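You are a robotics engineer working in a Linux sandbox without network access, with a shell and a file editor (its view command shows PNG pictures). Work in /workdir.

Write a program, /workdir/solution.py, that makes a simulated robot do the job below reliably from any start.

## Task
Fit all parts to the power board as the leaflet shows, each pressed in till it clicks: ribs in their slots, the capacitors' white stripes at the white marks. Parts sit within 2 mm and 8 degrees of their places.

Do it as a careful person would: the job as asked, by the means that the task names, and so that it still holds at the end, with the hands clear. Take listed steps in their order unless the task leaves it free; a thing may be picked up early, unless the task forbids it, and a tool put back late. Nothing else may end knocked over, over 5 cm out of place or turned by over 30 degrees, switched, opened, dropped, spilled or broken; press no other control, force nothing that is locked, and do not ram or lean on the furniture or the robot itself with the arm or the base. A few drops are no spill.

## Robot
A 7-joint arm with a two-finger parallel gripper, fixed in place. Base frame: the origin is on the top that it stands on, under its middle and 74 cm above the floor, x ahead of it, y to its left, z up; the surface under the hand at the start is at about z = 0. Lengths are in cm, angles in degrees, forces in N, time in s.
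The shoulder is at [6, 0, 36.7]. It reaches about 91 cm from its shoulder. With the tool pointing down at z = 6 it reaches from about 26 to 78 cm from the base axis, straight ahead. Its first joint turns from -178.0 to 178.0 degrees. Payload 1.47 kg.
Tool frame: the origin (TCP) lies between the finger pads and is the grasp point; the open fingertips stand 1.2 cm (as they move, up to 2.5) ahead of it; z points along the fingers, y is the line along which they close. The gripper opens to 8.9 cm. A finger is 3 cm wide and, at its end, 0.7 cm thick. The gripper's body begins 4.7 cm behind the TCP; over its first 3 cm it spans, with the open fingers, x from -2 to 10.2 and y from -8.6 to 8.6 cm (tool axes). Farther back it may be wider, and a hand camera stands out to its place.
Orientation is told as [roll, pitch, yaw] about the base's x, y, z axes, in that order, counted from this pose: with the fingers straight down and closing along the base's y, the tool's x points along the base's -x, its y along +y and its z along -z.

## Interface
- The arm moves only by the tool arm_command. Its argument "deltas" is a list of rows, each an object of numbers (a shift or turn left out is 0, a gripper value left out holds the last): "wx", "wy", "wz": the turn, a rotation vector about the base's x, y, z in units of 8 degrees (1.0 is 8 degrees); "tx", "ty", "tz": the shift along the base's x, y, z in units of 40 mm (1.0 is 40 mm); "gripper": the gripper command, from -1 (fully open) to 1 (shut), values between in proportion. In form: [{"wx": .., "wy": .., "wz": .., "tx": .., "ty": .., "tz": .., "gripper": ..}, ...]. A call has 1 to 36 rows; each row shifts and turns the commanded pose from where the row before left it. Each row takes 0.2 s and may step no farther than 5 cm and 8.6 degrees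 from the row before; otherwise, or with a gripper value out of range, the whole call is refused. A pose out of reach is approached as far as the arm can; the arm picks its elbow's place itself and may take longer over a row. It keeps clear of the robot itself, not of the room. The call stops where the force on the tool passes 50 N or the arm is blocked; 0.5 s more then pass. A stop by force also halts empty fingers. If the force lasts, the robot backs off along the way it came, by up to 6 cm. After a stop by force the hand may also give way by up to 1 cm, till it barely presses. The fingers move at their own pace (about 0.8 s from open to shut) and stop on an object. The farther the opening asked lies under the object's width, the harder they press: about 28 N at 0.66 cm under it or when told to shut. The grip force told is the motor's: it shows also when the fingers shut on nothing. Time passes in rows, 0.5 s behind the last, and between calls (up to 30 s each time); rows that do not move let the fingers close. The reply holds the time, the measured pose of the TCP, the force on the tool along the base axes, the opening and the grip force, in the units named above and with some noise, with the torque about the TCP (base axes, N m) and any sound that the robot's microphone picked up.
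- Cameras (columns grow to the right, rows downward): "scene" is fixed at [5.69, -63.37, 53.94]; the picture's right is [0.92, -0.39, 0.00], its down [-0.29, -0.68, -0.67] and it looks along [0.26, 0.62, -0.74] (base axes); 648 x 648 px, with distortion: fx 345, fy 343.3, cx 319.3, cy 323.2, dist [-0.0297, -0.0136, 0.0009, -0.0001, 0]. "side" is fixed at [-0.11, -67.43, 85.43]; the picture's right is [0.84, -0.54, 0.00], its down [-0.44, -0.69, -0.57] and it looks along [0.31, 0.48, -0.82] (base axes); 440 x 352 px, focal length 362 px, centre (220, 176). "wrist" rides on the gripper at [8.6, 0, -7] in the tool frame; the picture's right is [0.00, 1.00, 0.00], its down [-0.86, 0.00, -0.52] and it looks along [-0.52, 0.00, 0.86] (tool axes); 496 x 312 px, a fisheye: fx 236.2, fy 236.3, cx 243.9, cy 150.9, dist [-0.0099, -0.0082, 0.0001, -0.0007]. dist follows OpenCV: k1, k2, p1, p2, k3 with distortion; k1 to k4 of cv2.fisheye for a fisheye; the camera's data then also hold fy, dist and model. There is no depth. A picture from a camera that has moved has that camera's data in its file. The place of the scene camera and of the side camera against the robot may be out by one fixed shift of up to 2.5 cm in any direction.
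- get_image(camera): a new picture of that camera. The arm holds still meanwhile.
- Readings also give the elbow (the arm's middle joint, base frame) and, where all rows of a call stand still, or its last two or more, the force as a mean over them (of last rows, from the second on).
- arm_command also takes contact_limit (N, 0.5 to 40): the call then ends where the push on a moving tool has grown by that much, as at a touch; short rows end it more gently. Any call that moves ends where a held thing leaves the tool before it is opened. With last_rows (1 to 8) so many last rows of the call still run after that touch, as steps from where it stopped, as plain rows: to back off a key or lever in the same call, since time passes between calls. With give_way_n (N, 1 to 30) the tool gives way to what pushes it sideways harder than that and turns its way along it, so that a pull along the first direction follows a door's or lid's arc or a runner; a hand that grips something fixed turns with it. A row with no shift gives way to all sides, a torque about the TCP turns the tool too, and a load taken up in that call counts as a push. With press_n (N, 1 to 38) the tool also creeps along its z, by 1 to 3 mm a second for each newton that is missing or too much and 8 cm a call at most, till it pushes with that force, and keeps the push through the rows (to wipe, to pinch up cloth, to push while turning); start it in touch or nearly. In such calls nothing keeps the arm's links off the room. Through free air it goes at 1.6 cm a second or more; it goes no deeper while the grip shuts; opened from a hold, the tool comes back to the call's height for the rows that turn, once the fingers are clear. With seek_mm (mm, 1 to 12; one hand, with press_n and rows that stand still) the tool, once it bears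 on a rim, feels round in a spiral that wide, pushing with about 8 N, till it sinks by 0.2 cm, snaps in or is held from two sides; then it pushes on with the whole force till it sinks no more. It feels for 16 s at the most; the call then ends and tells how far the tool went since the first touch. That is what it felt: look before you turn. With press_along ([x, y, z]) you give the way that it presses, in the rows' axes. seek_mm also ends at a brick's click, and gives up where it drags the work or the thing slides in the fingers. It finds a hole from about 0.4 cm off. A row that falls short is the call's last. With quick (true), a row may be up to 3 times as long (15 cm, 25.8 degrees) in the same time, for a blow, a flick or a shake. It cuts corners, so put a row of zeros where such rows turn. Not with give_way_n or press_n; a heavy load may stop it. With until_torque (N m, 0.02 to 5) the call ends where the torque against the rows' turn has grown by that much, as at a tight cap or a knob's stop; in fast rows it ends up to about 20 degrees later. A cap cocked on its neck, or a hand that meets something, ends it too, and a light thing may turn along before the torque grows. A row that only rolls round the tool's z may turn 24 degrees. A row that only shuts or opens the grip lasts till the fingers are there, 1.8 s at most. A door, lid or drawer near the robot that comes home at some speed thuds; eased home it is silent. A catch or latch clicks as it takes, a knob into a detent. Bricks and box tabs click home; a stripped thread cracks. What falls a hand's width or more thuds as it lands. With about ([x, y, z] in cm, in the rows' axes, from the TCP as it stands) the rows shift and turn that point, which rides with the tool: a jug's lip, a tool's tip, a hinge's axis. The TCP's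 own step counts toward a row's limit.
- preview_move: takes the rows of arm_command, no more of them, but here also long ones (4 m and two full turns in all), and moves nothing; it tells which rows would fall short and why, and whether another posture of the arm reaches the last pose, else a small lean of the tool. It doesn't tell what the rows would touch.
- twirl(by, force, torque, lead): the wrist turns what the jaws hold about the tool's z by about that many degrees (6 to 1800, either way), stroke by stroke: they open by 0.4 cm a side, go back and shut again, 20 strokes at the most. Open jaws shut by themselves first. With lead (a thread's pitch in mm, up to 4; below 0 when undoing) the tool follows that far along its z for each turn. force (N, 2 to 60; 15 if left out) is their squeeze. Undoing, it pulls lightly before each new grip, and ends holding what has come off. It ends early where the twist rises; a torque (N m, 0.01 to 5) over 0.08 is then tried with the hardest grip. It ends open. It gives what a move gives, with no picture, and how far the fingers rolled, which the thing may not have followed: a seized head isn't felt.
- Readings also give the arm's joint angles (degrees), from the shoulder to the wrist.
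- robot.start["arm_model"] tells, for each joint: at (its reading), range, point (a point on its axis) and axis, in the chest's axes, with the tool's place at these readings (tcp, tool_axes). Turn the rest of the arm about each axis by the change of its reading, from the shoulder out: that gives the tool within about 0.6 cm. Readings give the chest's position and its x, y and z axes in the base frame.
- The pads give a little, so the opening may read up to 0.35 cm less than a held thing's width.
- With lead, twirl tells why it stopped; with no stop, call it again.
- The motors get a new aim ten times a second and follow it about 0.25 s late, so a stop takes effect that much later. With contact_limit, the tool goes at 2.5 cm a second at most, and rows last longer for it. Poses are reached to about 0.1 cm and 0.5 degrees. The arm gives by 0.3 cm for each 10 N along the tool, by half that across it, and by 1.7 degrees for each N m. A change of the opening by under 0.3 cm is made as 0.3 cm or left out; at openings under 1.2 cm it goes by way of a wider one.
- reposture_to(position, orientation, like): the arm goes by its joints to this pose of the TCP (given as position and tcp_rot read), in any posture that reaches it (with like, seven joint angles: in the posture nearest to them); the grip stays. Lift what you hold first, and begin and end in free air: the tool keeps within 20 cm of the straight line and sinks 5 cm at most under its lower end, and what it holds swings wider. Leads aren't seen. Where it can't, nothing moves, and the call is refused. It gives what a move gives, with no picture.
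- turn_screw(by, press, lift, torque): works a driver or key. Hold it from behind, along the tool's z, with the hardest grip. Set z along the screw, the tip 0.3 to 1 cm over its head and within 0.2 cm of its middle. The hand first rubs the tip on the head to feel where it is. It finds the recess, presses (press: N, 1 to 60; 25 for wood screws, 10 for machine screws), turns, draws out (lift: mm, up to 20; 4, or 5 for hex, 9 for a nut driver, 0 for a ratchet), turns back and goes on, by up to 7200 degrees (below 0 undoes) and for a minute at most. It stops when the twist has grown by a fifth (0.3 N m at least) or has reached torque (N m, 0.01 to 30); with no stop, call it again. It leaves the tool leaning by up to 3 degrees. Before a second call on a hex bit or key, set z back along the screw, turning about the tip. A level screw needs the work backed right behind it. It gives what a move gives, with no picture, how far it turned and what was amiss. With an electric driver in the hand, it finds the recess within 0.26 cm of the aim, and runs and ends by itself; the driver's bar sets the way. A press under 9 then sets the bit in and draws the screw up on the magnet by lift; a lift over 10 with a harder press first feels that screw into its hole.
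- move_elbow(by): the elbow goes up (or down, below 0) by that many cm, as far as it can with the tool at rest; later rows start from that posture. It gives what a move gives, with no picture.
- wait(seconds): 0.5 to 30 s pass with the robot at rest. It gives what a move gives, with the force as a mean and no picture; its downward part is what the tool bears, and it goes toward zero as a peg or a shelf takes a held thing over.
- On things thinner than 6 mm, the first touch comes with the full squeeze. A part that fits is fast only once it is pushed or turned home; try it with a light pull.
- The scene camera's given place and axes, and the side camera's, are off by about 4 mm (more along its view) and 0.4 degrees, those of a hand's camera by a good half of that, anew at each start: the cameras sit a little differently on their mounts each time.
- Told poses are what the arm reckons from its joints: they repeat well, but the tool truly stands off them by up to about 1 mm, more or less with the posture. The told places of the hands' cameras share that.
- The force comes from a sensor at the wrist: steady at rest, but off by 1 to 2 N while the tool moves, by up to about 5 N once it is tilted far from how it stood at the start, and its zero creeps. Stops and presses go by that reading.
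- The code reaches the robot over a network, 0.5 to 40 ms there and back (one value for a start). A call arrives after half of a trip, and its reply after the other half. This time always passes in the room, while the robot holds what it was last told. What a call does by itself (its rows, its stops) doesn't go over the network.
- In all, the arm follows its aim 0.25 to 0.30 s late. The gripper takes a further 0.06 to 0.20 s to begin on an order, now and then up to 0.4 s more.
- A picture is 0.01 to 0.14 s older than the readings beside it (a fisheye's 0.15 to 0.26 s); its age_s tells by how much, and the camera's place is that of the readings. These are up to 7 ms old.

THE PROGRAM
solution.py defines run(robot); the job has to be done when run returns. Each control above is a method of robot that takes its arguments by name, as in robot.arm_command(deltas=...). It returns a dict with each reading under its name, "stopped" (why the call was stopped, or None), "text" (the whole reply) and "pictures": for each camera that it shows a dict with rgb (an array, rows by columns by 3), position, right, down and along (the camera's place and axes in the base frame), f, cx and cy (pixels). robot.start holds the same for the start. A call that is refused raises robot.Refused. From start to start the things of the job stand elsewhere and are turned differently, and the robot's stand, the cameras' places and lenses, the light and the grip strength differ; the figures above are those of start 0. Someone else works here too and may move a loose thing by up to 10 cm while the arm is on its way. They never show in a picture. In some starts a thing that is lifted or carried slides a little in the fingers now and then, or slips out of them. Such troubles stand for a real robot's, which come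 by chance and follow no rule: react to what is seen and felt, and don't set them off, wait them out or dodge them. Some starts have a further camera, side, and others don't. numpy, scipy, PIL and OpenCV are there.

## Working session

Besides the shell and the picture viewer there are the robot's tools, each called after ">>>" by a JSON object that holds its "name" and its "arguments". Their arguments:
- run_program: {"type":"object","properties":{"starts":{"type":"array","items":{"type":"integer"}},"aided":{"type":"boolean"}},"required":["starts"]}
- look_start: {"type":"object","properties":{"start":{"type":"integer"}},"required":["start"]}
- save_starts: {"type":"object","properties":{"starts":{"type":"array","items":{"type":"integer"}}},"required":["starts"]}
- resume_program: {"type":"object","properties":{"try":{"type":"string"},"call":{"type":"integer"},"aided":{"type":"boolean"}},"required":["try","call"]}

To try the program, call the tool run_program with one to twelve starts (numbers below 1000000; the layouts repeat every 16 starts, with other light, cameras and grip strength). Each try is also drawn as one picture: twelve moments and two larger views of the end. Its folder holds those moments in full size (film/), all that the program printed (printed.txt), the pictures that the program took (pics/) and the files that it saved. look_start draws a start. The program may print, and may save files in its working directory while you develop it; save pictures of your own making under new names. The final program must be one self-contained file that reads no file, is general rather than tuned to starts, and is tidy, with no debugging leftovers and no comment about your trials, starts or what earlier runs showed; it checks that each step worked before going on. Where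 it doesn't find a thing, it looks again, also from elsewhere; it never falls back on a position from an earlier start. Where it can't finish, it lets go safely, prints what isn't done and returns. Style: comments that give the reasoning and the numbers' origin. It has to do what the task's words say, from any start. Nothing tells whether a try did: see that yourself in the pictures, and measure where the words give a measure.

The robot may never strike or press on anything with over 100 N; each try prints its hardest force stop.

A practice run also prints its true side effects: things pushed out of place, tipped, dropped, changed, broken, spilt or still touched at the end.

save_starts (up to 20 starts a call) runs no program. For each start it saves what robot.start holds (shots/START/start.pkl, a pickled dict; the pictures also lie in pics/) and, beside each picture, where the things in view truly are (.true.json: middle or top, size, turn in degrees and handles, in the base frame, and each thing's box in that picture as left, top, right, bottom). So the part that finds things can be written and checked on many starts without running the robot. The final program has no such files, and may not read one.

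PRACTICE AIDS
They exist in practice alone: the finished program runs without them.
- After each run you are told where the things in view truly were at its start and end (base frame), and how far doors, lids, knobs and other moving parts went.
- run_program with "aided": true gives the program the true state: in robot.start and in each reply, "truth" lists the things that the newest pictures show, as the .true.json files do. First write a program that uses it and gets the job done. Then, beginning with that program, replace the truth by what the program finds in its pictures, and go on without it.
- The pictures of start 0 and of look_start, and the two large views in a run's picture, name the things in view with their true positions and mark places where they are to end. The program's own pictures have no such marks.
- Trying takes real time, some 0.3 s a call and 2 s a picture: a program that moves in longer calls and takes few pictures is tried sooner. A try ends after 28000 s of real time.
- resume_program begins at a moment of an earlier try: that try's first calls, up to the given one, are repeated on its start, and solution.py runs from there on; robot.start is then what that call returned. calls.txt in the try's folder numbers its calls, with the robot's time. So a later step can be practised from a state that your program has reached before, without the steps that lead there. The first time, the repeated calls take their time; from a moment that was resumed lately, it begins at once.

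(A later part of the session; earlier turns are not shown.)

>>> {"name": "run_program", "arguments": {"starts": [113,114,100,108,110,104], "aided": true}}

```text
start 113: the program ran to its end; ended at 3313 s after 2055 calls; force stops 0; side effects: none; picture: runs/032_start113/film.png
truly, at the start (base frame, cm): capacitor middle [54.4, -17.0, 1.5], turned -5.0 degrees; capacitor middle [48.6, 0.7, 1.5], turned -70.0 degrees; capacitor middle [42.7, -18.3, 1.5], turned 123.0 degrees; capacitor middle [46.9, 5.3, 1.5], turned 160.0 degrees; ring choke middle [30.1, 5.1, 1.4], turned -157.0 degrees; relay middle [23.6, -5.3, 1.3], turned -45.0 degrees; relay middle [56.5, -6.0, 1.3], turned 100.0 degrees; control card middle [12.2, -47.9, 3.2], turned -112.0 degrees; driver card middle [14.6, -41.9, 3.2], turned -112.0 degrees; orange fuse middle [10.5, -40.3, 2.6], turned -112.0 degrees; orange fuse middle [4.3, -44.7, 2.6], turned -112.0 degrees; yellow fuse middle [8.0, -46.2, 2.6], turned -112.0 degrees; orange fuse middle [6.8, -38.8, 2.6], turned -112.0 degrees; short terminal block middle [10.9, -15.2, 0.8], turned 11.0 degrees; long terminal block middle [27.6, -34.6, 1.1], turned -131.0 degrees; power board leaflet middle [41.8, -40.4, 13.3], turned -135.0 degrees
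truly, at the end (base frame, cm): capacitor middle [25.8, -29.2, 4.9], turned -134.0 degrees; capacitor middle [31.7, -23.3, 4.9], turned -134.0 degrees; capacitor middle [28.7, -26.2, 4.9], turned -135.0 degrees; capacitor middle [34.7, -20.3, 4.9], turned -135.0 degrees; ring choke middle [22.1, -32.9, 4.8], turned 45.0 degrees; relay middle [31.0, -17.1, 4.3], turned -135.0 degrees; relay middle [27.8, -20.2, 4.3], turned -135.0 degrees; control card middle [23.8, -24.3, 4.7], turned -135.0 degrees; driver card middle [19.1, -29.0, 4.7], turned -135.0 degrees; orange fuse middle [10.2, -33.2, 0.4], turned 55.0 degrees; orange fuse middle [29.1, -14.6, 4.2], turned 46.0 degrees; yellow fuse middle [25.7, -18.1, 4.2], turned -135.0 degrees; orange fuse middle [23.8, -16.1, 4.2], turned 45.0 degrees; short terminal block middle [21.5, -23.5, 3.7], turned -43.0 degrees; long terminal block middle [16.1, -26.0, 3.9], turned -135.0 degrees; power board leaflet middle [41.8, -40.4, 13.3], turned -135.0 degrees
END fitted 13 troubles 19 sim 3313 real 2952

start 114: the program ran to its end; ended at 3601 s after 2071 calls; force stops 0; side effects: none; picture: runs/032_start114/film.png
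truly, at the start (base frame, cm): capacitor middle [65.6, -43.0, 1.5], turned 20.0 degrees; capacitor middle [48.6, -51.8, 1.5], turned -178.0 degrees; capacitor middle [48.6, -47.0, 1.5], turned -125.0 degrees; capacitor middle [54.2, -17.5, 1.5], turned 87.0 degrees; ring choke middle [63.4, -51.9, 0.9], turned -81.0 degrees; relay middle [36.1, -24.6, 1.6], turned 81.0 degrees; relay middle [35.5, -15.0, 1.3], turned -170.0 degrees; control card middle [-1.1, -30.2, 3.2], turned 153.0 degrees; driver card middle [4.7, -33.1, 3.2], turned 153.0 degrees; orange fuse middle [6.7, -29.2, 2.6], turned 153.0 degrees; orange fuse middle [2.8, -22.7, 2.6], turned 153.0 degrees; yellow fuse middle [0.9, -26.3, 2.6], turned 153.0 degrees; orange fuse middle [8.5, -25.6, 2.6], turned 153.0 degrees; short terminal block middle [-3.4, -24.9, 1.3], turned -99.0 degrees; long terminal block middle [22.2, -18.5, 0.8], turned -92.0 degrees; power board leaflet middle [20.8, -53.9, 13.3], turned 172.0 degrees
truly, at the end (base frame, cm): capacitor middle [36.0, -38.9, 4.9], turned 179.0 degrees; capacitor middle [45.7, -58.0, 1.5], turned 174.0 degrees; capacitor middle [31.8, -38.9, 5.0], turned 179.0 degrees; capacitor middle [40.2, -38.9, 4.9], turned 180.0 degrees; ring choke middle [22.4, -38.9, 4.8], turned 0.0 degrees; relay middle [35.4, -34.1, 4.3], turned 180.0 degrees; relay middle [39.8, -34.0, 4.4], turned -179.0 degrees; control card middle [29.6, -34.0, 4.7], turned 180.0 degrees; driver card middle [23.0, -34.0, 4.7], turned 180.0 degrees; orange fuse middle [40.2, -28.2, 4.1], turned 180.0 degrees; orange fuse middle [49.1, -16.0, 0.4], turned 180.0 degrees; yellow fuse middle [35.4, -30.9, 4.2], turned -180.0 degrees; orange fuse middle [40.2, -30.9, 4.1],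 turned 0.0 degrees; short terminal block middle [-3.5, -25.0, 1.3], turned -100.0 degrees; long terminal block middle [22.2, -18.5, 0.8], turned -92.0 degrees; kitting block middle [54.5, -32.7, 1.3], turned 178.0 degrees
CRASH
END fitted 11 troubles 17 sim 3601 real 3304

start 100: the program ran to its end; ended at 3606 s after 2037 calls; force stops 0; side effects: none; picture: runs/032_start100/film.png
truly, at the start (base frame, cm): capacitor middle [67.6, -45.0, 1.5], turned 167.0 degrees; capacitor middle [54.8, -39.0, 3.4], turned 125.0 degrees; capacitor middle [47.0, -40.1, 2.2], turned 77.0 degrees; capacitor middle [59.0, -32.8, 3.4], turned 150.0 degrees; ring choke middle [38.6, -17.8, 0.9], turned -180.0 degrees; relay middle [69.2, -33.2, 1.3], turned -43.0 degrees; relay middle [45.5, -18.4, 1.3], turned -137.0 degrees; control card middle [-0.8, -41.2, 3.2], turned 164.0 degrees; driver card middle [5.4, -43.0, 3.2], turned 164.0 degrees; orange fuse middle [6.6, -38.8, 2.6], turned 164.0 degrees; orange fuse middle [1.6, -33.1, 2.6], turned 164.0 degrees; yellow fuse middle [0.5, -37.0, 2.6], turned 164.0 degrees; orange fuse middle [7.8, -34.9, 2.6], turned 164.0 degrees; short terminal block middle [23.7, -24.7, 0.8], turned -89.0 degrees; long terminal block middle [26.4, -44.8, 0.8], turned -73.0 degrees; power board leaflet middle [31.0, -58.2, 13.3], turned 180.0 degrees
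truly, at the end (base frame, cm): capacitor middle [31.8, -38.9, 4.9], turned -180.0 degrees; capacitor middle [36.0, -38.9, 4.9], turned -180.0 degrees; capacitor middle [27.6, -38.9, 4.9], turned 179.0 degrees; capacitor middle [40.2, -38.9, 4.9], turned -180.0 degrees; ring choke middle [22.4, -38.9, 4.8], turned 0.0 degrees; relay middle [39.8, -34.1, 4.3], turned 180.0 degrees; relay middle [35.4, -34.0, 4.3], turned 179.0 degrees; control card middle [29.6, -34.0, 4.7], turned 180.0 degrees; driver card middle [23.0, -34.0, 4.8], turned 180.0 degrees; orange fuse middle [49.0, -16.0, 0.4], turned 180.0 degrees; orange fuse middle [45.7, -35.2, 1.4], turned -26.0 degrees; yellow fuse middle [29.8, -36.3, 3.9], turned 104.0 degrees; orange fuse middle [40.2, -30.9, 4.2], turned 0.0 degrees; short terminal block middle [23.7, -24.7, 0.8], turned -89.0 degrees; long terminal block middle [26.4, -44.8, 0.8], turned -73.0 degrees; kitting block middle [54.8, -32.8, 1.3], turned -180.0 degrees
CRASH
END fitted 10 troubles 13 sim 3606 real 3552

start 108: the program ran to its end; ended at 3643 s after 2057 calls; force stops 0; side effects: none; picture: runs/032_start108/film.png
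truly, at the start (base frame, cm): capacitor middle [15.1, 56.3, 1.5], turned 73.0 degrees; capacitor middle [23.6, 45.2, 1.5], turned 41.0 degrees; capacitor middle [22.8, 37.6, 2.1], turned 49.0 degrees; capacitor middle [14.1, 30.2, 3.4], turned -20.0 degrees; ring choke middle [25.8, 14.8, 0.9], turned -171.0 degrees; relay middle [34.4, 21.2, 1.3], turned -179.0 degrees; relay middle [23.9, 31.2, 1.7], turned -21.0 degrees; control card middle [64.6, 32.5, 3.2], turned 4.0 degrees; driver card middle [58.2, 32.1, 3.2], turned 4.0 degrees; orange fuse middle [58.5, 27.6, 2.6], turned 4.0 degrees; orange fuse middle [65.2, 24.1, 2.6], turned 4.0 degrees; yellow fuse middle [64.9, 28.1, 2.6], turned 4.0 degrees; orange fuse middle [58.8, 23.6, 2.6], turned 4.0 degrees; short terminal block middle [57.0, 15.6, 1.4], turned 175.0 degrees; long terminal block middle [72.8, 27.0, 0.8], turned 105.0 degrees; kitting block middle [15.2, 32.8, 1.3], turned 0.0 degrees
truly, at the end (base frame, cm): capacitor middle [34.0, 38.9, 4.9], turned -1.0 degrees; capacitor middle [38.2, 38.9, 4.9], turned 0.0 degrees; capacitor middle [42.4, 38.9, 4.9], turned -2.0 degrees; capacitor middle [29.8, 38.9, 4.9], turned -1.0 degrees; ring choke middle [47.6, 38.9, 4.8], turned 180.0 degrees; relay middle [34.8, 35.2, 5.3], turned 20.0 degrees; relay middle [30.2, 34.0, 4.3], turned 0.0 degrees; control card middle [40.4, 34.0, 4.7], turned 0.0 degrees; driver card middle [47.0, 34.0, 4.7], turned 0.0 degrees; orange fuse middle [58.5, 27.6, 2.6], turned 4.0 degrees; orange fuse middle [65.2, 24.1, 2.6], turned 4.0 degrees; yellow fuse middle [23.9, 40.2, 0.7], turned 115.0 degrees; orange fuse middle [58.8, 23.6, 2.6], turned 4.0 degrees; short terminal block middle [57.0, 15.6, 1.4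], turned 175.0 degrees; long terminal block middle [72.8, 27.0, 0.8], turned 105.0 degrees; kitting block middle [15.2, 32.8, 1.3], turned 0.0 degrees
CRASH
END fitted 8 troubles 15 sim 3643 real 3311

start 110: the program ran to its end; ended at 3157 s after 2037 calls; force stops 1, the hardest at 52 N; side effects: none; picture: runs/032_start110/film.png
truly, at the start (base frame, cm): capacitor middle [59.0, -57.6, 1.5], turned -27.0 degrees; capacitor middle [57.9, -51.0, 1.5], turned -86.0 degrees; capacitor middle [51.5, -42.0, 1.5], turned 178.0 degrees; capacitor middle [72.7, -20.4, 1.5], turned -10.0 degrees; ring choke middle [31.2, -24.0, 0.9], turned -74.0 degrees; relay middle [60.2, -13.4, 1.3], turned 39.0 degrees; relay middle [54.1, -10.3, 1.3], turned 154.0 degrees; control card middle [11.8, -33.1, 3.2], turned 179.0 degrees; driver card middle [18.2, -33.3, 3.2], turned 179.0 degrees; orange fuse middle [18.3, -28.8, 2.6], turned 179.0 degrees; orange fuse middle [12.0, -24.7, 2.6], turned 179.0 degrees; yellow fuse middle [11.9, -28.7, 2.6], turned 179.0 degrees; orange fuse middle [18.4, -24.9, 2.6], turned 179.0 degrees; short terminal block middle [28.0, -16.0, 0.8], turned -173.0 degrees; long terminal block middle [17.1, -37.6, 1.3], turned 154.0 degrees; kitting block middle [59.8, -32.8, 1.3], turned -180.0 degrees
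truly, at the end (base frame, cm): capacitor middle [45.2, -38.9, 4.9], turned -179.0 degrees; capacitor middle [41.0, -38.9, 4.9], turned -180.0 degrees; capacitor middle [36.8, -38.9, 5.0], turned 179.0 degrees; capacitor middle [32.6, -38.9, 4.9], turned -180.0 degrees; ring choke middle [27.4, -38.9, 4.8], turned -180.0 degrees; relay middle [40.4, -34.0, 4.3], turned 180.0 degrees; relay middle [44.8, -34.0, 4.3], turned -180.0 degrees; control card middle [34.6, -34.0, 4.7], turned -180.0 degrees; driver card middle [28.0, -34.1, 4.7], turned 180.0 degrees; orange fuse middle [45.2, -30.9, 4.1], turned 1.0 degrees; orange fuse middle [45.2, -28.2, 4.2], turned -180.0 degrees; yellow fuse middle [40.4, -30.9, 4.1], turned 0.0 degrees; orange fuse middle [40.4, -28.2, 4.1], turned 0.0 degrees; short terminal block middle [33.8, -29.8, 3.9], turned -180.0 degrees; long terminal block middle [28.0, -29.8, 3.9], turned -180.0 degrees; power board leaflet middle [30.4, -57.4, 13.3], turned -177.0 degrees
END fitted 15 troubles 14 sim 3157 real 2874

start 104: the program ran to its end; ended at 3423 s after 2191 calls; force stops 0; side effects: none; picture: runs/032_start104/film.png
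truly, at the start (base frame, cm): capacitor middle [73.6, 19.1, 1.5], turned -173.0 degrees; capacitor middle [81.2, 6.5, 1.5], turned 100.0 degrees; capacitor middle [65.9, -1.2, 1.5], turned -46.0 degrees; capacitor middle [65.6, 29.0, 1.5], turned -23.0 degrees; ring choke middle [32.3, 2.5, 0.9], turned 99.0 degrees; relay middle [42.8, 12.9, 1.3], turned -24.0 degrees; relay middle [39.2, 26.1, 1.3], turned -140.0 degrees; control card middle [25.7, -20.3, 3.2], turned -132.0 degrees; driver card middle [30.0, -15.6, 3.2], turned -132.0 degrees; orange fuse middle [26.7, -12.6, 2.6], turned -132.0 degrees; orange fuse middle [19.4, -14.7, 2.6], turned -132.0 degrees; yellow fuse middle [22.4, -17.4, 2.6], turned -132.0 degrees; orange fuse middle [23.7, -9.9, 2.6], turned -132.0 degrees; short terminal block middle [36.6, -21.9, 0.8], turned -141.0 degrees; long terminal block middle [58.2, -6.1, 0.8], turned -25.0 degrees; kitting block middle [61.9, 15.5, 1.3], turned -135.0 degrees
truly, at the end (base frame, cm): capacitor middle [52.9, -2.1, 4.9], turned -134.0 degrees; capacitor middle [50.0, -5.0, 4.9], turned -134.0 degrees; capacitor middle [47.0, -8.0, 4.9], turned -135.0 degrees; capacitor middle [55.9, 0.9, 4.9], turned -135.0 degrees; ring choke middle [43.3, -11.7, 4.8], turned 45.0 degrees; relay middle [49.1, 1.0, 4.3], turned -135.0 degrees; relay middle [52.2, 4.1, 4.3], turned -135.0 degrees; control card middle [45.0, -3.1, 4.7], turned -135.0 degrees; driver card middle [40.3, -7.8, 4.7], turned -135.0 degrees; orange fuse middle [45.0, 5.1, 4.1], turned 45.0 degrees; orange fuse middle [50.3, 6.6, 4.1], turned -135.0 degrees; yellow fuse middle [46.9, 3.2, 4.1], turned -135.0 degrees; orange fuse middle [48.3, 8.5, 4.1], turned 45.0 degrees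; short terminal block middle [41.4, -0.7, 3.9], turned -135.0 degrees; long terminal block middle [37.3, -4.8, 3.9], turned -135.0 degrees; power board leaflet middle [62.0, -20.5, 13.3], turned -135.0 degrees
END fitted 15 troubles 14 sim 3423 real 3030
```

```bash
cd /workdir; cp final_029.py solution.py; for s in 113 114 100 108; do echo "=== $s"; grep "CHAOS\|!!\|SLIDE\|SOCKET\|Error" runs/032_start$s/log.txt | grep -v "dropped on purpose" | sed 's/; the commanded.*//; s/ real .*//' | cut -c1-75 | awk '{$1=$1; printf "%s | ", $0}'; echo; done
```

```text
=== 113
108 SOCKET 0 capacitor | 373 SOCKET 1 capacitor | 519 SOCKET 2 capacitor | 694 SOCKET 3 capacitor | 808 SOCKET 4 ring choke | 1005 SOCKET 5 relay | 1022 !! relay: out of reach | 1122 CHAOS DROP relay [ 32.43 -12.92 10.19] | 1284 SOCKET 6 relay | 1443 SOCKET 7 control card | 1486 SOCKET 8 driver card | 1526 SOCKET 9 yellow fuse | 1542 CHAOS DROP yellow fuse [ 8.44 -50.54 7.03] | 1698 SOCKET 10 orange fuse | 1714 CHAOS DROP orange fuse [ 10.71 -38.42 6.86] | 1805 SOCKET 11 orange fuse | 1839 CHAOS DROP orange fuse [ 7.49 -43.19 7.68] | 2009 !! orange fuse: it isn't where it was | 2107 !! orange fuse: it isn't where it was | 2214 !! orange fuse: it isn't where it was | 2306 !! orange fuse: it isn't where it was | 2407 !! orange fuse: it isn't where it was | 2496 !! orange fuse: it isn't where it was | 2508 !! GIVEN UP the orange fuse can't be fitted | 2516 SOCKET 12 orange fuse | 2638 SOCKET 13 short terminal block | 2771 CHAOS DROP short terminal block [ 23.66 -20.62 11.58] | 2867 !! short terminal block: the fingers can't get at it | 2896 !! short terminal block: the fingers can't get at it | 2922 !! short terminal block: the fingers can't get at it | 2948 !! short terminal block: the fingers can't get at it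 | 2948 !! GIVEN UP the short terminal block can't be fitted | 2955 SOCKET 14 long terminal block | 3073 CHAOS DROP long terminal block [ 17.06 -29.77 11.72] | 3313 !! All parts are fitted. | 
=== 114
115 SOCKET 0 capacitor | 259 SOCKET 1 capacitor | 382 SOCKET 2 capacitor | 448 !! capacitor: the held thing left the tool | 600 SOCKET 3 capacitor | 656 !! capacitor: the fingers can't get at it | 688 !! capacitor: the fingers can't get at it | 732 !! capacitor: the fingers can't get at it | 780 !! capacitor: the fingers can't get at it | 780 !! GIVEN UP the capacitor can't be fitted | 791 SOCKET 4 ring choke | 928 SOCKET 5 relay | 1085 CHAOS DROP relay [ 35.86 -34.4 9.47] | 1267 !! relay: it doesn't go down there | 1399 !! relay: it doesn't go down there | 1462 SOCKET 6 relay | 1480 !! relay: the fingers can't get at it | 1480 !! No close look: can't get a view | 1859 !! No close look: can't get a view | 1977 !! relay: it's nowhere to be seen | 2527 SOCKET 7 control card | 2569 SOCKET 8 driver card | 2592 SOCKET 9 yellow fuse | 2631 CHAOS DROP yellow fuse [ 37.15 -28.87 7.52] | 2646 SLIDE [ 42.65 -33.76 7.22][180. 0. -70.] [ 39.03 -23.8 7.22] 0 | 2737 !! yellow fuse: it isn't where it was | 2818 SOCKET 10 orange fuse | 2847 CHAOS DROP orange fuse [ 40.04 -25.94 8.85] | 2913 SOCKET 11 orange fuse | 2941 CHAOS DROP orange fuse [ 42.76 -24.21 8.5 ] | 3016 !! orange fuse: it isn't where it was | 3137 SOCKET 12 orange fuse | if len(LOG)>800 or ST['reply']['time_s']>3600: raise RuntimeError('too | RuntimeError: too long | 
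=== 100
88 SOCKET 0 capacitor | 167 SOCKET 1 capacitor | 206 !! capacitor: the held thing left the tool | 340 SOCKET 2 capacitor | 512 SOCKET 3 capacitor | 686 SOCKET 4 ring choke | 781 SOCKET 5 relay | 846 CHAOS DROP relay [ 39.59 -36.85 12.23] | 966 SOCKET 6 relay | 1486 !! No close look: can't get a view | 1511 !! relay: it's nowhere to be seen | 1999 !! relay: it's nowhere to be seen | 2411 !! relay: it's nowhere to be seen | 2674 SOCKET 7 control card | 2704 SOCKET 8 driver card | 2732 SOCKET 9 yellow fuse | 2765 CHAOS DROP yellow fuse [ 33.2 -34.85 10.24] | 2821 !! yellow fuse: the fingers can't get at it | 2864 !! yellow fuse: the fingers can't get at it | 2903 !! yellow fuse: the fingers can't get at it | 2942 !! yellow fuse: the fingers can't get at it | 2942 !! GIVEN UP the yellow fuse can't be fitted | 2948 SOCKET 10 orange fuse | 2968 CHAOS DROP orange fuse [ 37.3 -31.47 11.48] | 3081 SOCKET 11 orange fuse | 3103 CHAOS DROP orange fuse [ 43.39 -29.29 10.61] | if len(LOG)>800 or ST['reply']['time_s']>3600: raise RuntimeError('too | RuntimeError: too long | 
=== 108
94 SOCKET 0 capacitor | 139 !! capacitor: no free way | 226 SOCKET 1 capacitor | 390 SOCKET 2 capacitor | 516 SOCKET 3 capacitor | 588 !! capacitor: it has slipped out | 661 SOCKET 4 ring choke | 672 !! No view from there: no free way | 672 !! No view from there: no free way | 773 SOCKET 5 relay | 833 !! relay: stopped in row 7: the held thing left the tool | 876 CHAOS DROP relay [34.03 32.26 9.83] | 1102 SOCKET 6 relay | 1467 !! relay: it's nowhere to be seen | 1484 !! No close look: can't get a view | 1934 !! relay: it's nowhere to be seen | 2212 !! No close look: can't get a view | 2244 !! relay: it's nowhere to be seen | 2572 !! relay: it's nowhere to be seen | 2572 !! GIVEN UP the relay can't be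 fitted | 2577 SOCKET 7 control card | 2606 SOCKET 8 driver card | 2629 SOCKET 9 yellow fuse | 2649 CHAOS DROP yellow fuse [32.97 27.32 8.65] | 2664 SLIDE [32.58 24.07 2.63][180. 0. 90.] [28.98 24.07 2.63] 0 | 2702 SLIDE [32.84 24.11 2.65][180. 0. 90.] [28.44 24.11 2.65] 0 | 2746 SLIDE [32.2 24.06 2.63][180. 0. 90.] [28.6 24.06 2.63] 0 | 2787 SLIDE [32.82 24.09 3.01][180. 0. 90.] [28.42 24.09 3.01] 0 | 3004 SLIDE [24.01 34.7 3.73][180. 0. -0.] [24.01 41.9 3.73] 0 | 3043 SLIDE [23.95 35.14 3.73][180. 0. -0.] [23.95 42.34 3.73] 0 | 3110 !! yellow fuse: the fingers can't get at it | 3110 SLIDE [23.62 44.03 3.58][-161.6 -8. -1.3] [23.62 36.83 3.58] 0 | 3148 SLIDE [23.92 35.87 4.23][180. 0. -0.] [23.92 43.07 4.23] 0 | 3192 SLIDE [23.93 35.8 4.23][180. 0. -0.] [23.93 43. 4.23] 0 | 3236 SLIDE [23.98 35.85 4.23][180. 0. -0.] [23.98 43.05 4.23] 0 | 3280 SLIDE [23.9 35.87 4.23][180. 0. -0.] [23.9 43.07 4.23] 0 | 3323 SLIDE [23.89 35.85 4.23][180. 0. -0.] [23.89 43.05 4.23] 0 | 3384 !! yellow fuse: the fingers can't get at it | 3384 SLIDE [23.93 35.89 4.23][180. 0. -0.] [23.93 43.09 4.23] 0 | 3433 SLIDE [23.93 35.85 4.23][180. 0. -0.] [23.93 43.05 4.23] 0 | 3476 SLIDE [23.92 35.87 4.23][180. 0. -0.] [23.92 43.07 4.23] 0 | 3521 SLIDE [23.59 43.98 3.58][-161.6 -8. -1.3] [23.59 36.78 3.58] 0 | 3554 SLIDE [23.95 35.75 4.23][180. 0. -0.] [23.95 42.95 4.23] 0 | 3599 SLIDE [23.9 35.76 4.23][180. 0. -0.] [23.9 42.96 4.23] 0 | if len(LOG)>800 or ST['reply']['time_s']>3600: raise RuntimeError('too | RuntimeError: too long | 
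```

```bash
cd /workdir; awk '$1>=1839 && $1<=2215' runs/032_start113/log.txt | cut -c1-170; echo; awk '$1>=3137' runs/032_start114/log.txt | grep "^ *[0-9]" | cut -c1-150 | head -42
```

```text
1839 CHAOS DROP orange fuse [  7.49 -43.19   7.68]
1841 !! orange fuse: dropped on purpose
1841   let go at [  7.54 -43.21   7.73] f [ 0. -0. -0.]
1855 EXAMINE [  8. -43.   1.] #159-161  []
1882 EXAMINE [  6. -53.   0.] #162-164 orang ERR[-0.17 -0.1  -0.06] tilt 90/90 yaw 0 []
1882 TAKE orange fuse at [  6. -53.   0.] cost 12.5 w 2.9 mg 0.25 lean 0->0 table[ -8. -34.] lying
1896   hover #165 moved [-0.01  0.02  0.  ] ERR[-0.18 -0.09 -0.06] tilt 90/90 yaw 0
1900   took w 2.88 grip 28
1906   hold #166 sh 0.29 e 0.86 tip 1 gain 1.02 d [-0.03 -0.01  0.  ] ERR[-0.15  0.05 -0.08] tilt 90/90 yaw 0 
1910   touch f [0. 0. 0.] off [ 0.01 -0.03 -0.06] 
1910   let go at [ -7.99 -34.03   0.34] f [ 0. -0.  0.]
1925 EXAMINE [ -8. -34.   0.] #167-169 orang ERR[-0.11 -0.11  0.04] tilt 90/90 yaw -1 []
1925 TAKE orange fuse at [ -8. -34.   0.] cost 12.0 w 2.9 mg 0.40 lean 0->0 table[-12. -34.] lying
1938   hover #170 moved [-0.01  0.01 -0.  ] ERR[-0.12 -0.1   0.04] tilt 90/90 yaw -1
1942   took w 2.91 grip 28
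1946   hold #171 sh 0.26 e 0.85 tip 0 gain 1.01 d [ 0.03  0.03 -0.  ] ERR[-0.11 -0.03  0.04] tilt 90/90 yaw -0 
1950   touch f [0. 0. 1.] off [-0.   -0.06 -0.  ] 
1950   let go at [-11.5  -34.06   0.4 ] f [ 0. -0.  0.]
1964 EXAMINE [-12. -34.   0.] #172-174 orang ERR[-0.12 -0.05  0.03] tilt 90/90 yaw -0 []
1964 TAKE orange fuse at [-12. -34.   0.] cost 11.0 w 2.9 mg 0.25 lean 60->30 table[-12. -34.] up
1981   hover #175 moved [ 0.12 -0.01 -0.  ] ERR[ 0.   -0.05  0.03] tilt 90/90 yaw -0
1985   took w 2.88 grip 28
1997   hold #176 sh 0.15 e 0.94 tip 1 gain 0.99 d [ 0.02  0.04 -0.  ] ERR[-0.02 -0.05  0.02] tilt 0/0 yaw 0 
2001   touch f [0. 0. 0.] off [-0.03 -0.07 -0.02] 
2001   let go at [-11.53 -34.07   1.68] f [ 0. -0.  0.]
2004 TAKE orange fuse at [-12. -34.   2.] cost 4.3 w 0.8 mg 0.60 lean 0->0 board FINAL
2009 !! orange fuse: it isn't where it was
2020 EXAMINE [-12. -34.   2.] #178-180 orang ERR[-0.18 -0.05  0.03] tilt 90/90 yaw -0 []
2020 TAKE orange fuse at [-10. -35.   0.] cost 11.8 w 2.9 mg 0.40 lean 0->0 table[-12. -34.] lying
2035   hover #181 moved [0.01 0.01 0.  ] ERR[-0.17 -0.04  0.03] tilt 90/90 yaw -0
2039   took w 2.88 grip 28
2043   hold #182 sh 0.27 e 0.85 tip 0 gain 0.99 d [ 0.04  0.05 -0.  ] ERR[-0.13  0.    0.04] tilt 90/90 yaw -0 
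2046   touch f [-0.  0.  1.] off [ 0.01  0.02 -0.02] 
2046   let go at [-11.49 -33.48   0.38] f [ 0. -0.  0.]
2062 EXAMINE [-12. -34.   0.] #183-185 orang ERR[-0.08 -0.07  0.03] tilt 90/90 yaw -0 []
2062 TAKE orange fuse at [-11. -34.   0.] cost 11.1 w 2.9 mg 0.25 lean 60->30 table[-12. -34.] up
2077   hover #186 moved [ 0.1  -0.03 -0.  ] ERR[ 0.02 -0.11  0.03] tilt 90/90 yaw -0
2081   took w 2.88 grip 26
2094   hold #187 sh 0.19 e 0.90 tip 1 gain 0.95 d [ 0.23  0.4  -0.  ] ERR[-0.11 -0.02  0.01] tilt 0/2 yaw -0 SLID
2095   hold #188 sh 0.13 e 0.92 tip 0 gain 1.00 d [0.01 0.01 0.  ] ERR[-0.12  0.   -0.  ] tilt 0/2 yaw -0 SLID
2099   touch f [1. 0. 1.] off [ 0.07 -0.04 -0.04] 
2099   let go at [-11.43 -33.54   1.66] f [ 1. -0.  0.]
2102 TAKE orange fuse at [-12. -34.   2.] cost 4.4 w 0.8 mg 0.60 lean 0->0 board FINAL
2107 !! orange fuse: it isn't where it was
2119 EXAMINE [-12. -34.   2.] #190-192 orang ERR[-0.03 -0.09  0.01] tilt 90/90 yaw -0 []
2119 TAKE orange fuse at [-13. -33.   0.] cost 11.9 w 2.9 mg 0.40 lean 0->0 table[-12. -34.] lying
2136   hover #193 moved [-0.02  0.01  0.  ] ERR[-0.04 -0.07  0.01] tilt 90/90 yaw -0
2140   took w 2.88 grip 28
2151   hold #194 sh 0.27 e 0.86 tip 1 gain 1.02 d [0.01 0.02 0.  ] ERR[-0.13  0.04 -0.08] tilt 90/90 yaw -0 
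2154   touch f [0. 0. 1.] off [-0.02  0.03 -0.04] 
2154   let go at [-11.52 -33.47   0.36] f [ 0. -0.  0.]
2169 EXAMINE [-12. -34.   0.] #195-197 orang ERR[-0.13 -0.07  0.03] tilt 90/90 yaw -0 []
2169 TAKE orange fuse at [-12. -34.   0.] cost 11.1 w 2.9 mg 0.25 lean 60->30 table[-12. -34.] up
2185   hover #198 moved [ 0.11 -0.   -0.  ] ERR[-0.03 -0.07  0.03] tilt 90/90 yaw -0
2189   took w 2.88 grip 28
2202   hold #199 sh 0.16 e 0.93 tip 1 gain 0.97 d [0.01 0.03 0.  ] ERR[-0.02  0.   -0.01] tilt 0/0 yaw -0 
2205   touch f [-0. -0.  0.] off [ 0.06 -0.06  0.  ] 
2205   let go at [-11.44 -33.56   1.7 ] f [ 0. -0.  0.]
2208 TAKE orange fuse at [-12. -34.   2.] cost 4.4 w 0.8 mg 0.60 lean 0->0 board FINAL
2214 !! orange fuse: it isn't where it was

3137 SOCKET 12 orange fuse real 2988
3137 TAKE orange fuse at [ 43. -24.   0.] cost 10.7 w 2.9 mg 0.40 lean 0->0 table[ 49. -16.] lying
3143   hover #314 moved [-0.03 -0.07 -0.  ] ERR[-0.12 -0.    0.01] tilt 90/90 yaw -0
3146   took w 2.89 grip 28
3151   hold #315 sh 0.25 e 0.68 tip 2 gain 0.97 d [-0.01  0.02 -0.  ] ERR[ 0.   -0.03  0.03] tilt 90/90 yaw 0 
3155   touch f [-0.  0.  0.] off [ 0.   -0.04 -0.05] 
3155   let go at [ 49.   -16.04   0.35] f [-0.  1.  0.]
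3168 EXAMINE [ 49. -16.   0.] #316-318 orang ERR[-0.08 -0.02  0.01] tilt 90/90 yaw -1 []
3168 TAKE orange fuse at [ 49. -16.   0.] cost 10.4 w 2.9 mg 0.40 lean 0->0 table[ 49. -16.] lying
3176   hover #319 moved [-0.01 -0.06 -0.  ] ERR[-0.09 -0.07  0.01] tilt 90/90 yaw -1
3180   took w 2.89 grip 27
3184   hold #320 sh 0.24 e 0.73 tip 0 gain 0.98 d [-0.01  0.01 -0.  ] ERR[-0.03 -0.01  0.04] tilt 90/90 yaw 0 
3187   touch f [-0.  1.  0.] off [ 0.03 -0.03 -0.  ] 
3187   let go at [ 49.03 -16.03   0.4 ] f [0. 1. 0.]
3199 EXAMINE [ 49. -16.   0.] #321-323 orang ERR[-0.13  0.02  0.01] tilt 90/90 yaw -0 []
3199 TAKE orange fuse at [ 49. -16.   0.] cost 10.4 w 2.9 mg 0.40 lean 0->0 table[ 49. -16.] lying
3210   hover #324 moved [-0.06 -0.06 -0.  ] ERR[-0.19 -0.04  0.01] tilt 90/90 yaw -0
3214   took w 2.89 grip 28
3218   hold #325 sh 0.22 e 0.73 tip 1 gain 1.03 d [-0.01  0.01 -0.  ] ERR[-0.06 -0.06  0.02] tilt 90/90 yaw 0 
3221   touch f [0. 0. 1.] off [ 0.02 -0.01 -0.02] 
3221   let go at [ 49.02 -16.01   0.38] f [0. 1. 0.]
3234 EXAMINE [ 49. -16.   0.] #326-328 orang ERR[-0.05  0.05  0.02] tilt 90/90 yaw -1 []
3234 TAKE orange fuse at [ 49. -16.   0.] cost 10.4 w 2.9 mg 0.40 lean 0->0 table[ 49. -16.] lying
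3243   hover #329 moved [-0.03 -0.05 -0.  ] ERR[-0.08  0.    0.02] tilt 90/90 yaw -1
3247   took w 2.91 grip 27
3250   hold #330 sh 0.22 e 0.76 tip 0 gain 1.01 d [0.   0.03 0.  ] ERR[ 0.01 -0.    0.03] tilt 90/90 yaw 0 
3254   touch f [0. 0. 1.] off [ 0.04 -0.04 -0.  ] 
3254   let go at [ 49.04 -16.04   0.4 ] f [0. 1. 0.]
3266 EXAMINE [ 49. -16.   0.] #331-333 orang ERR[-0.14  0.01 -0.01] tilt 90/90 yaw -0 []
3266 TAKE orange fuse at [ 49. -16.   0.] cost 10.4 w 2.9 mg 0.40 lean 0->0 table[ 49. -16.] lying
3278   hover #334 moved [ 0.05 -0.04 -0.  ] ERR[-0.09 -0.04 -0.01] tilt 90/90 yaw -0
3282   took w 2.91 grip 28
3285   hold #335 sh 0.28 e 0.70 tip 2 gain 0.99 d [-0.03 -0.02 -0.  ] ERR[ 0.05 -0.08  0.01] tilt 90/90 yaw -0 
3289   touch f [-1.  0.  1.] off [-0.03 -0.03  0.01] 
3289   let go at [ 48.97 -16.03   0.41] f [0. 1. 1.]
3302 EXAMINE [ 49. -16.   0.] #336-338 orang ERR[-0.13  0.04 -0.  ] tilt 90/90 yaw -0 []
3302 TAKE orange fuse at [ 49. -16.   0.] cost 10.4 w 2.9 mg 0.40 lean 0->0 table[ 49. -16.] lying
3310   hover #339 moved [-0.01 -0.04 -0.  ] ERR[-0.14  0.01 -0.  ] tilt 90/90 yaw -0
3314   took w 2.89 grip 27
3318   hold #340 sh 0.23 e 0.72 tip 0 gain 1.01 d [-0.03 -0.    0.  ] ERR[-0.02  0.03 -0.03] tilt 90/90 yaw -0 
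3321   touch f [-0.  0.  0.] off [ 0.04 -0.01  0.01] 
3321   let go at [ 49.04 -16.01   0.41] f [0. 1. 0.]
```

```bash
cd /workdir; cmp solution.py final_029.py && echo same; wc -l dev/src/*.py
```

```text
same
    97 dev/src/00_head.py
   236 dev/src/10_models.py
   336 dev/src/20_vision.py
   378 dev/src/30_arm.py
    92 dev/src/35_eye.py
   159 dev/src/40_find.py
   190 dev/src/45_parts.py
   284 dev/src/50_bench.py
   265 dev/src/55_plan.py
   245 dev/src/60_hand.py
   220 dev/src/70_job.py
  2502 total
```

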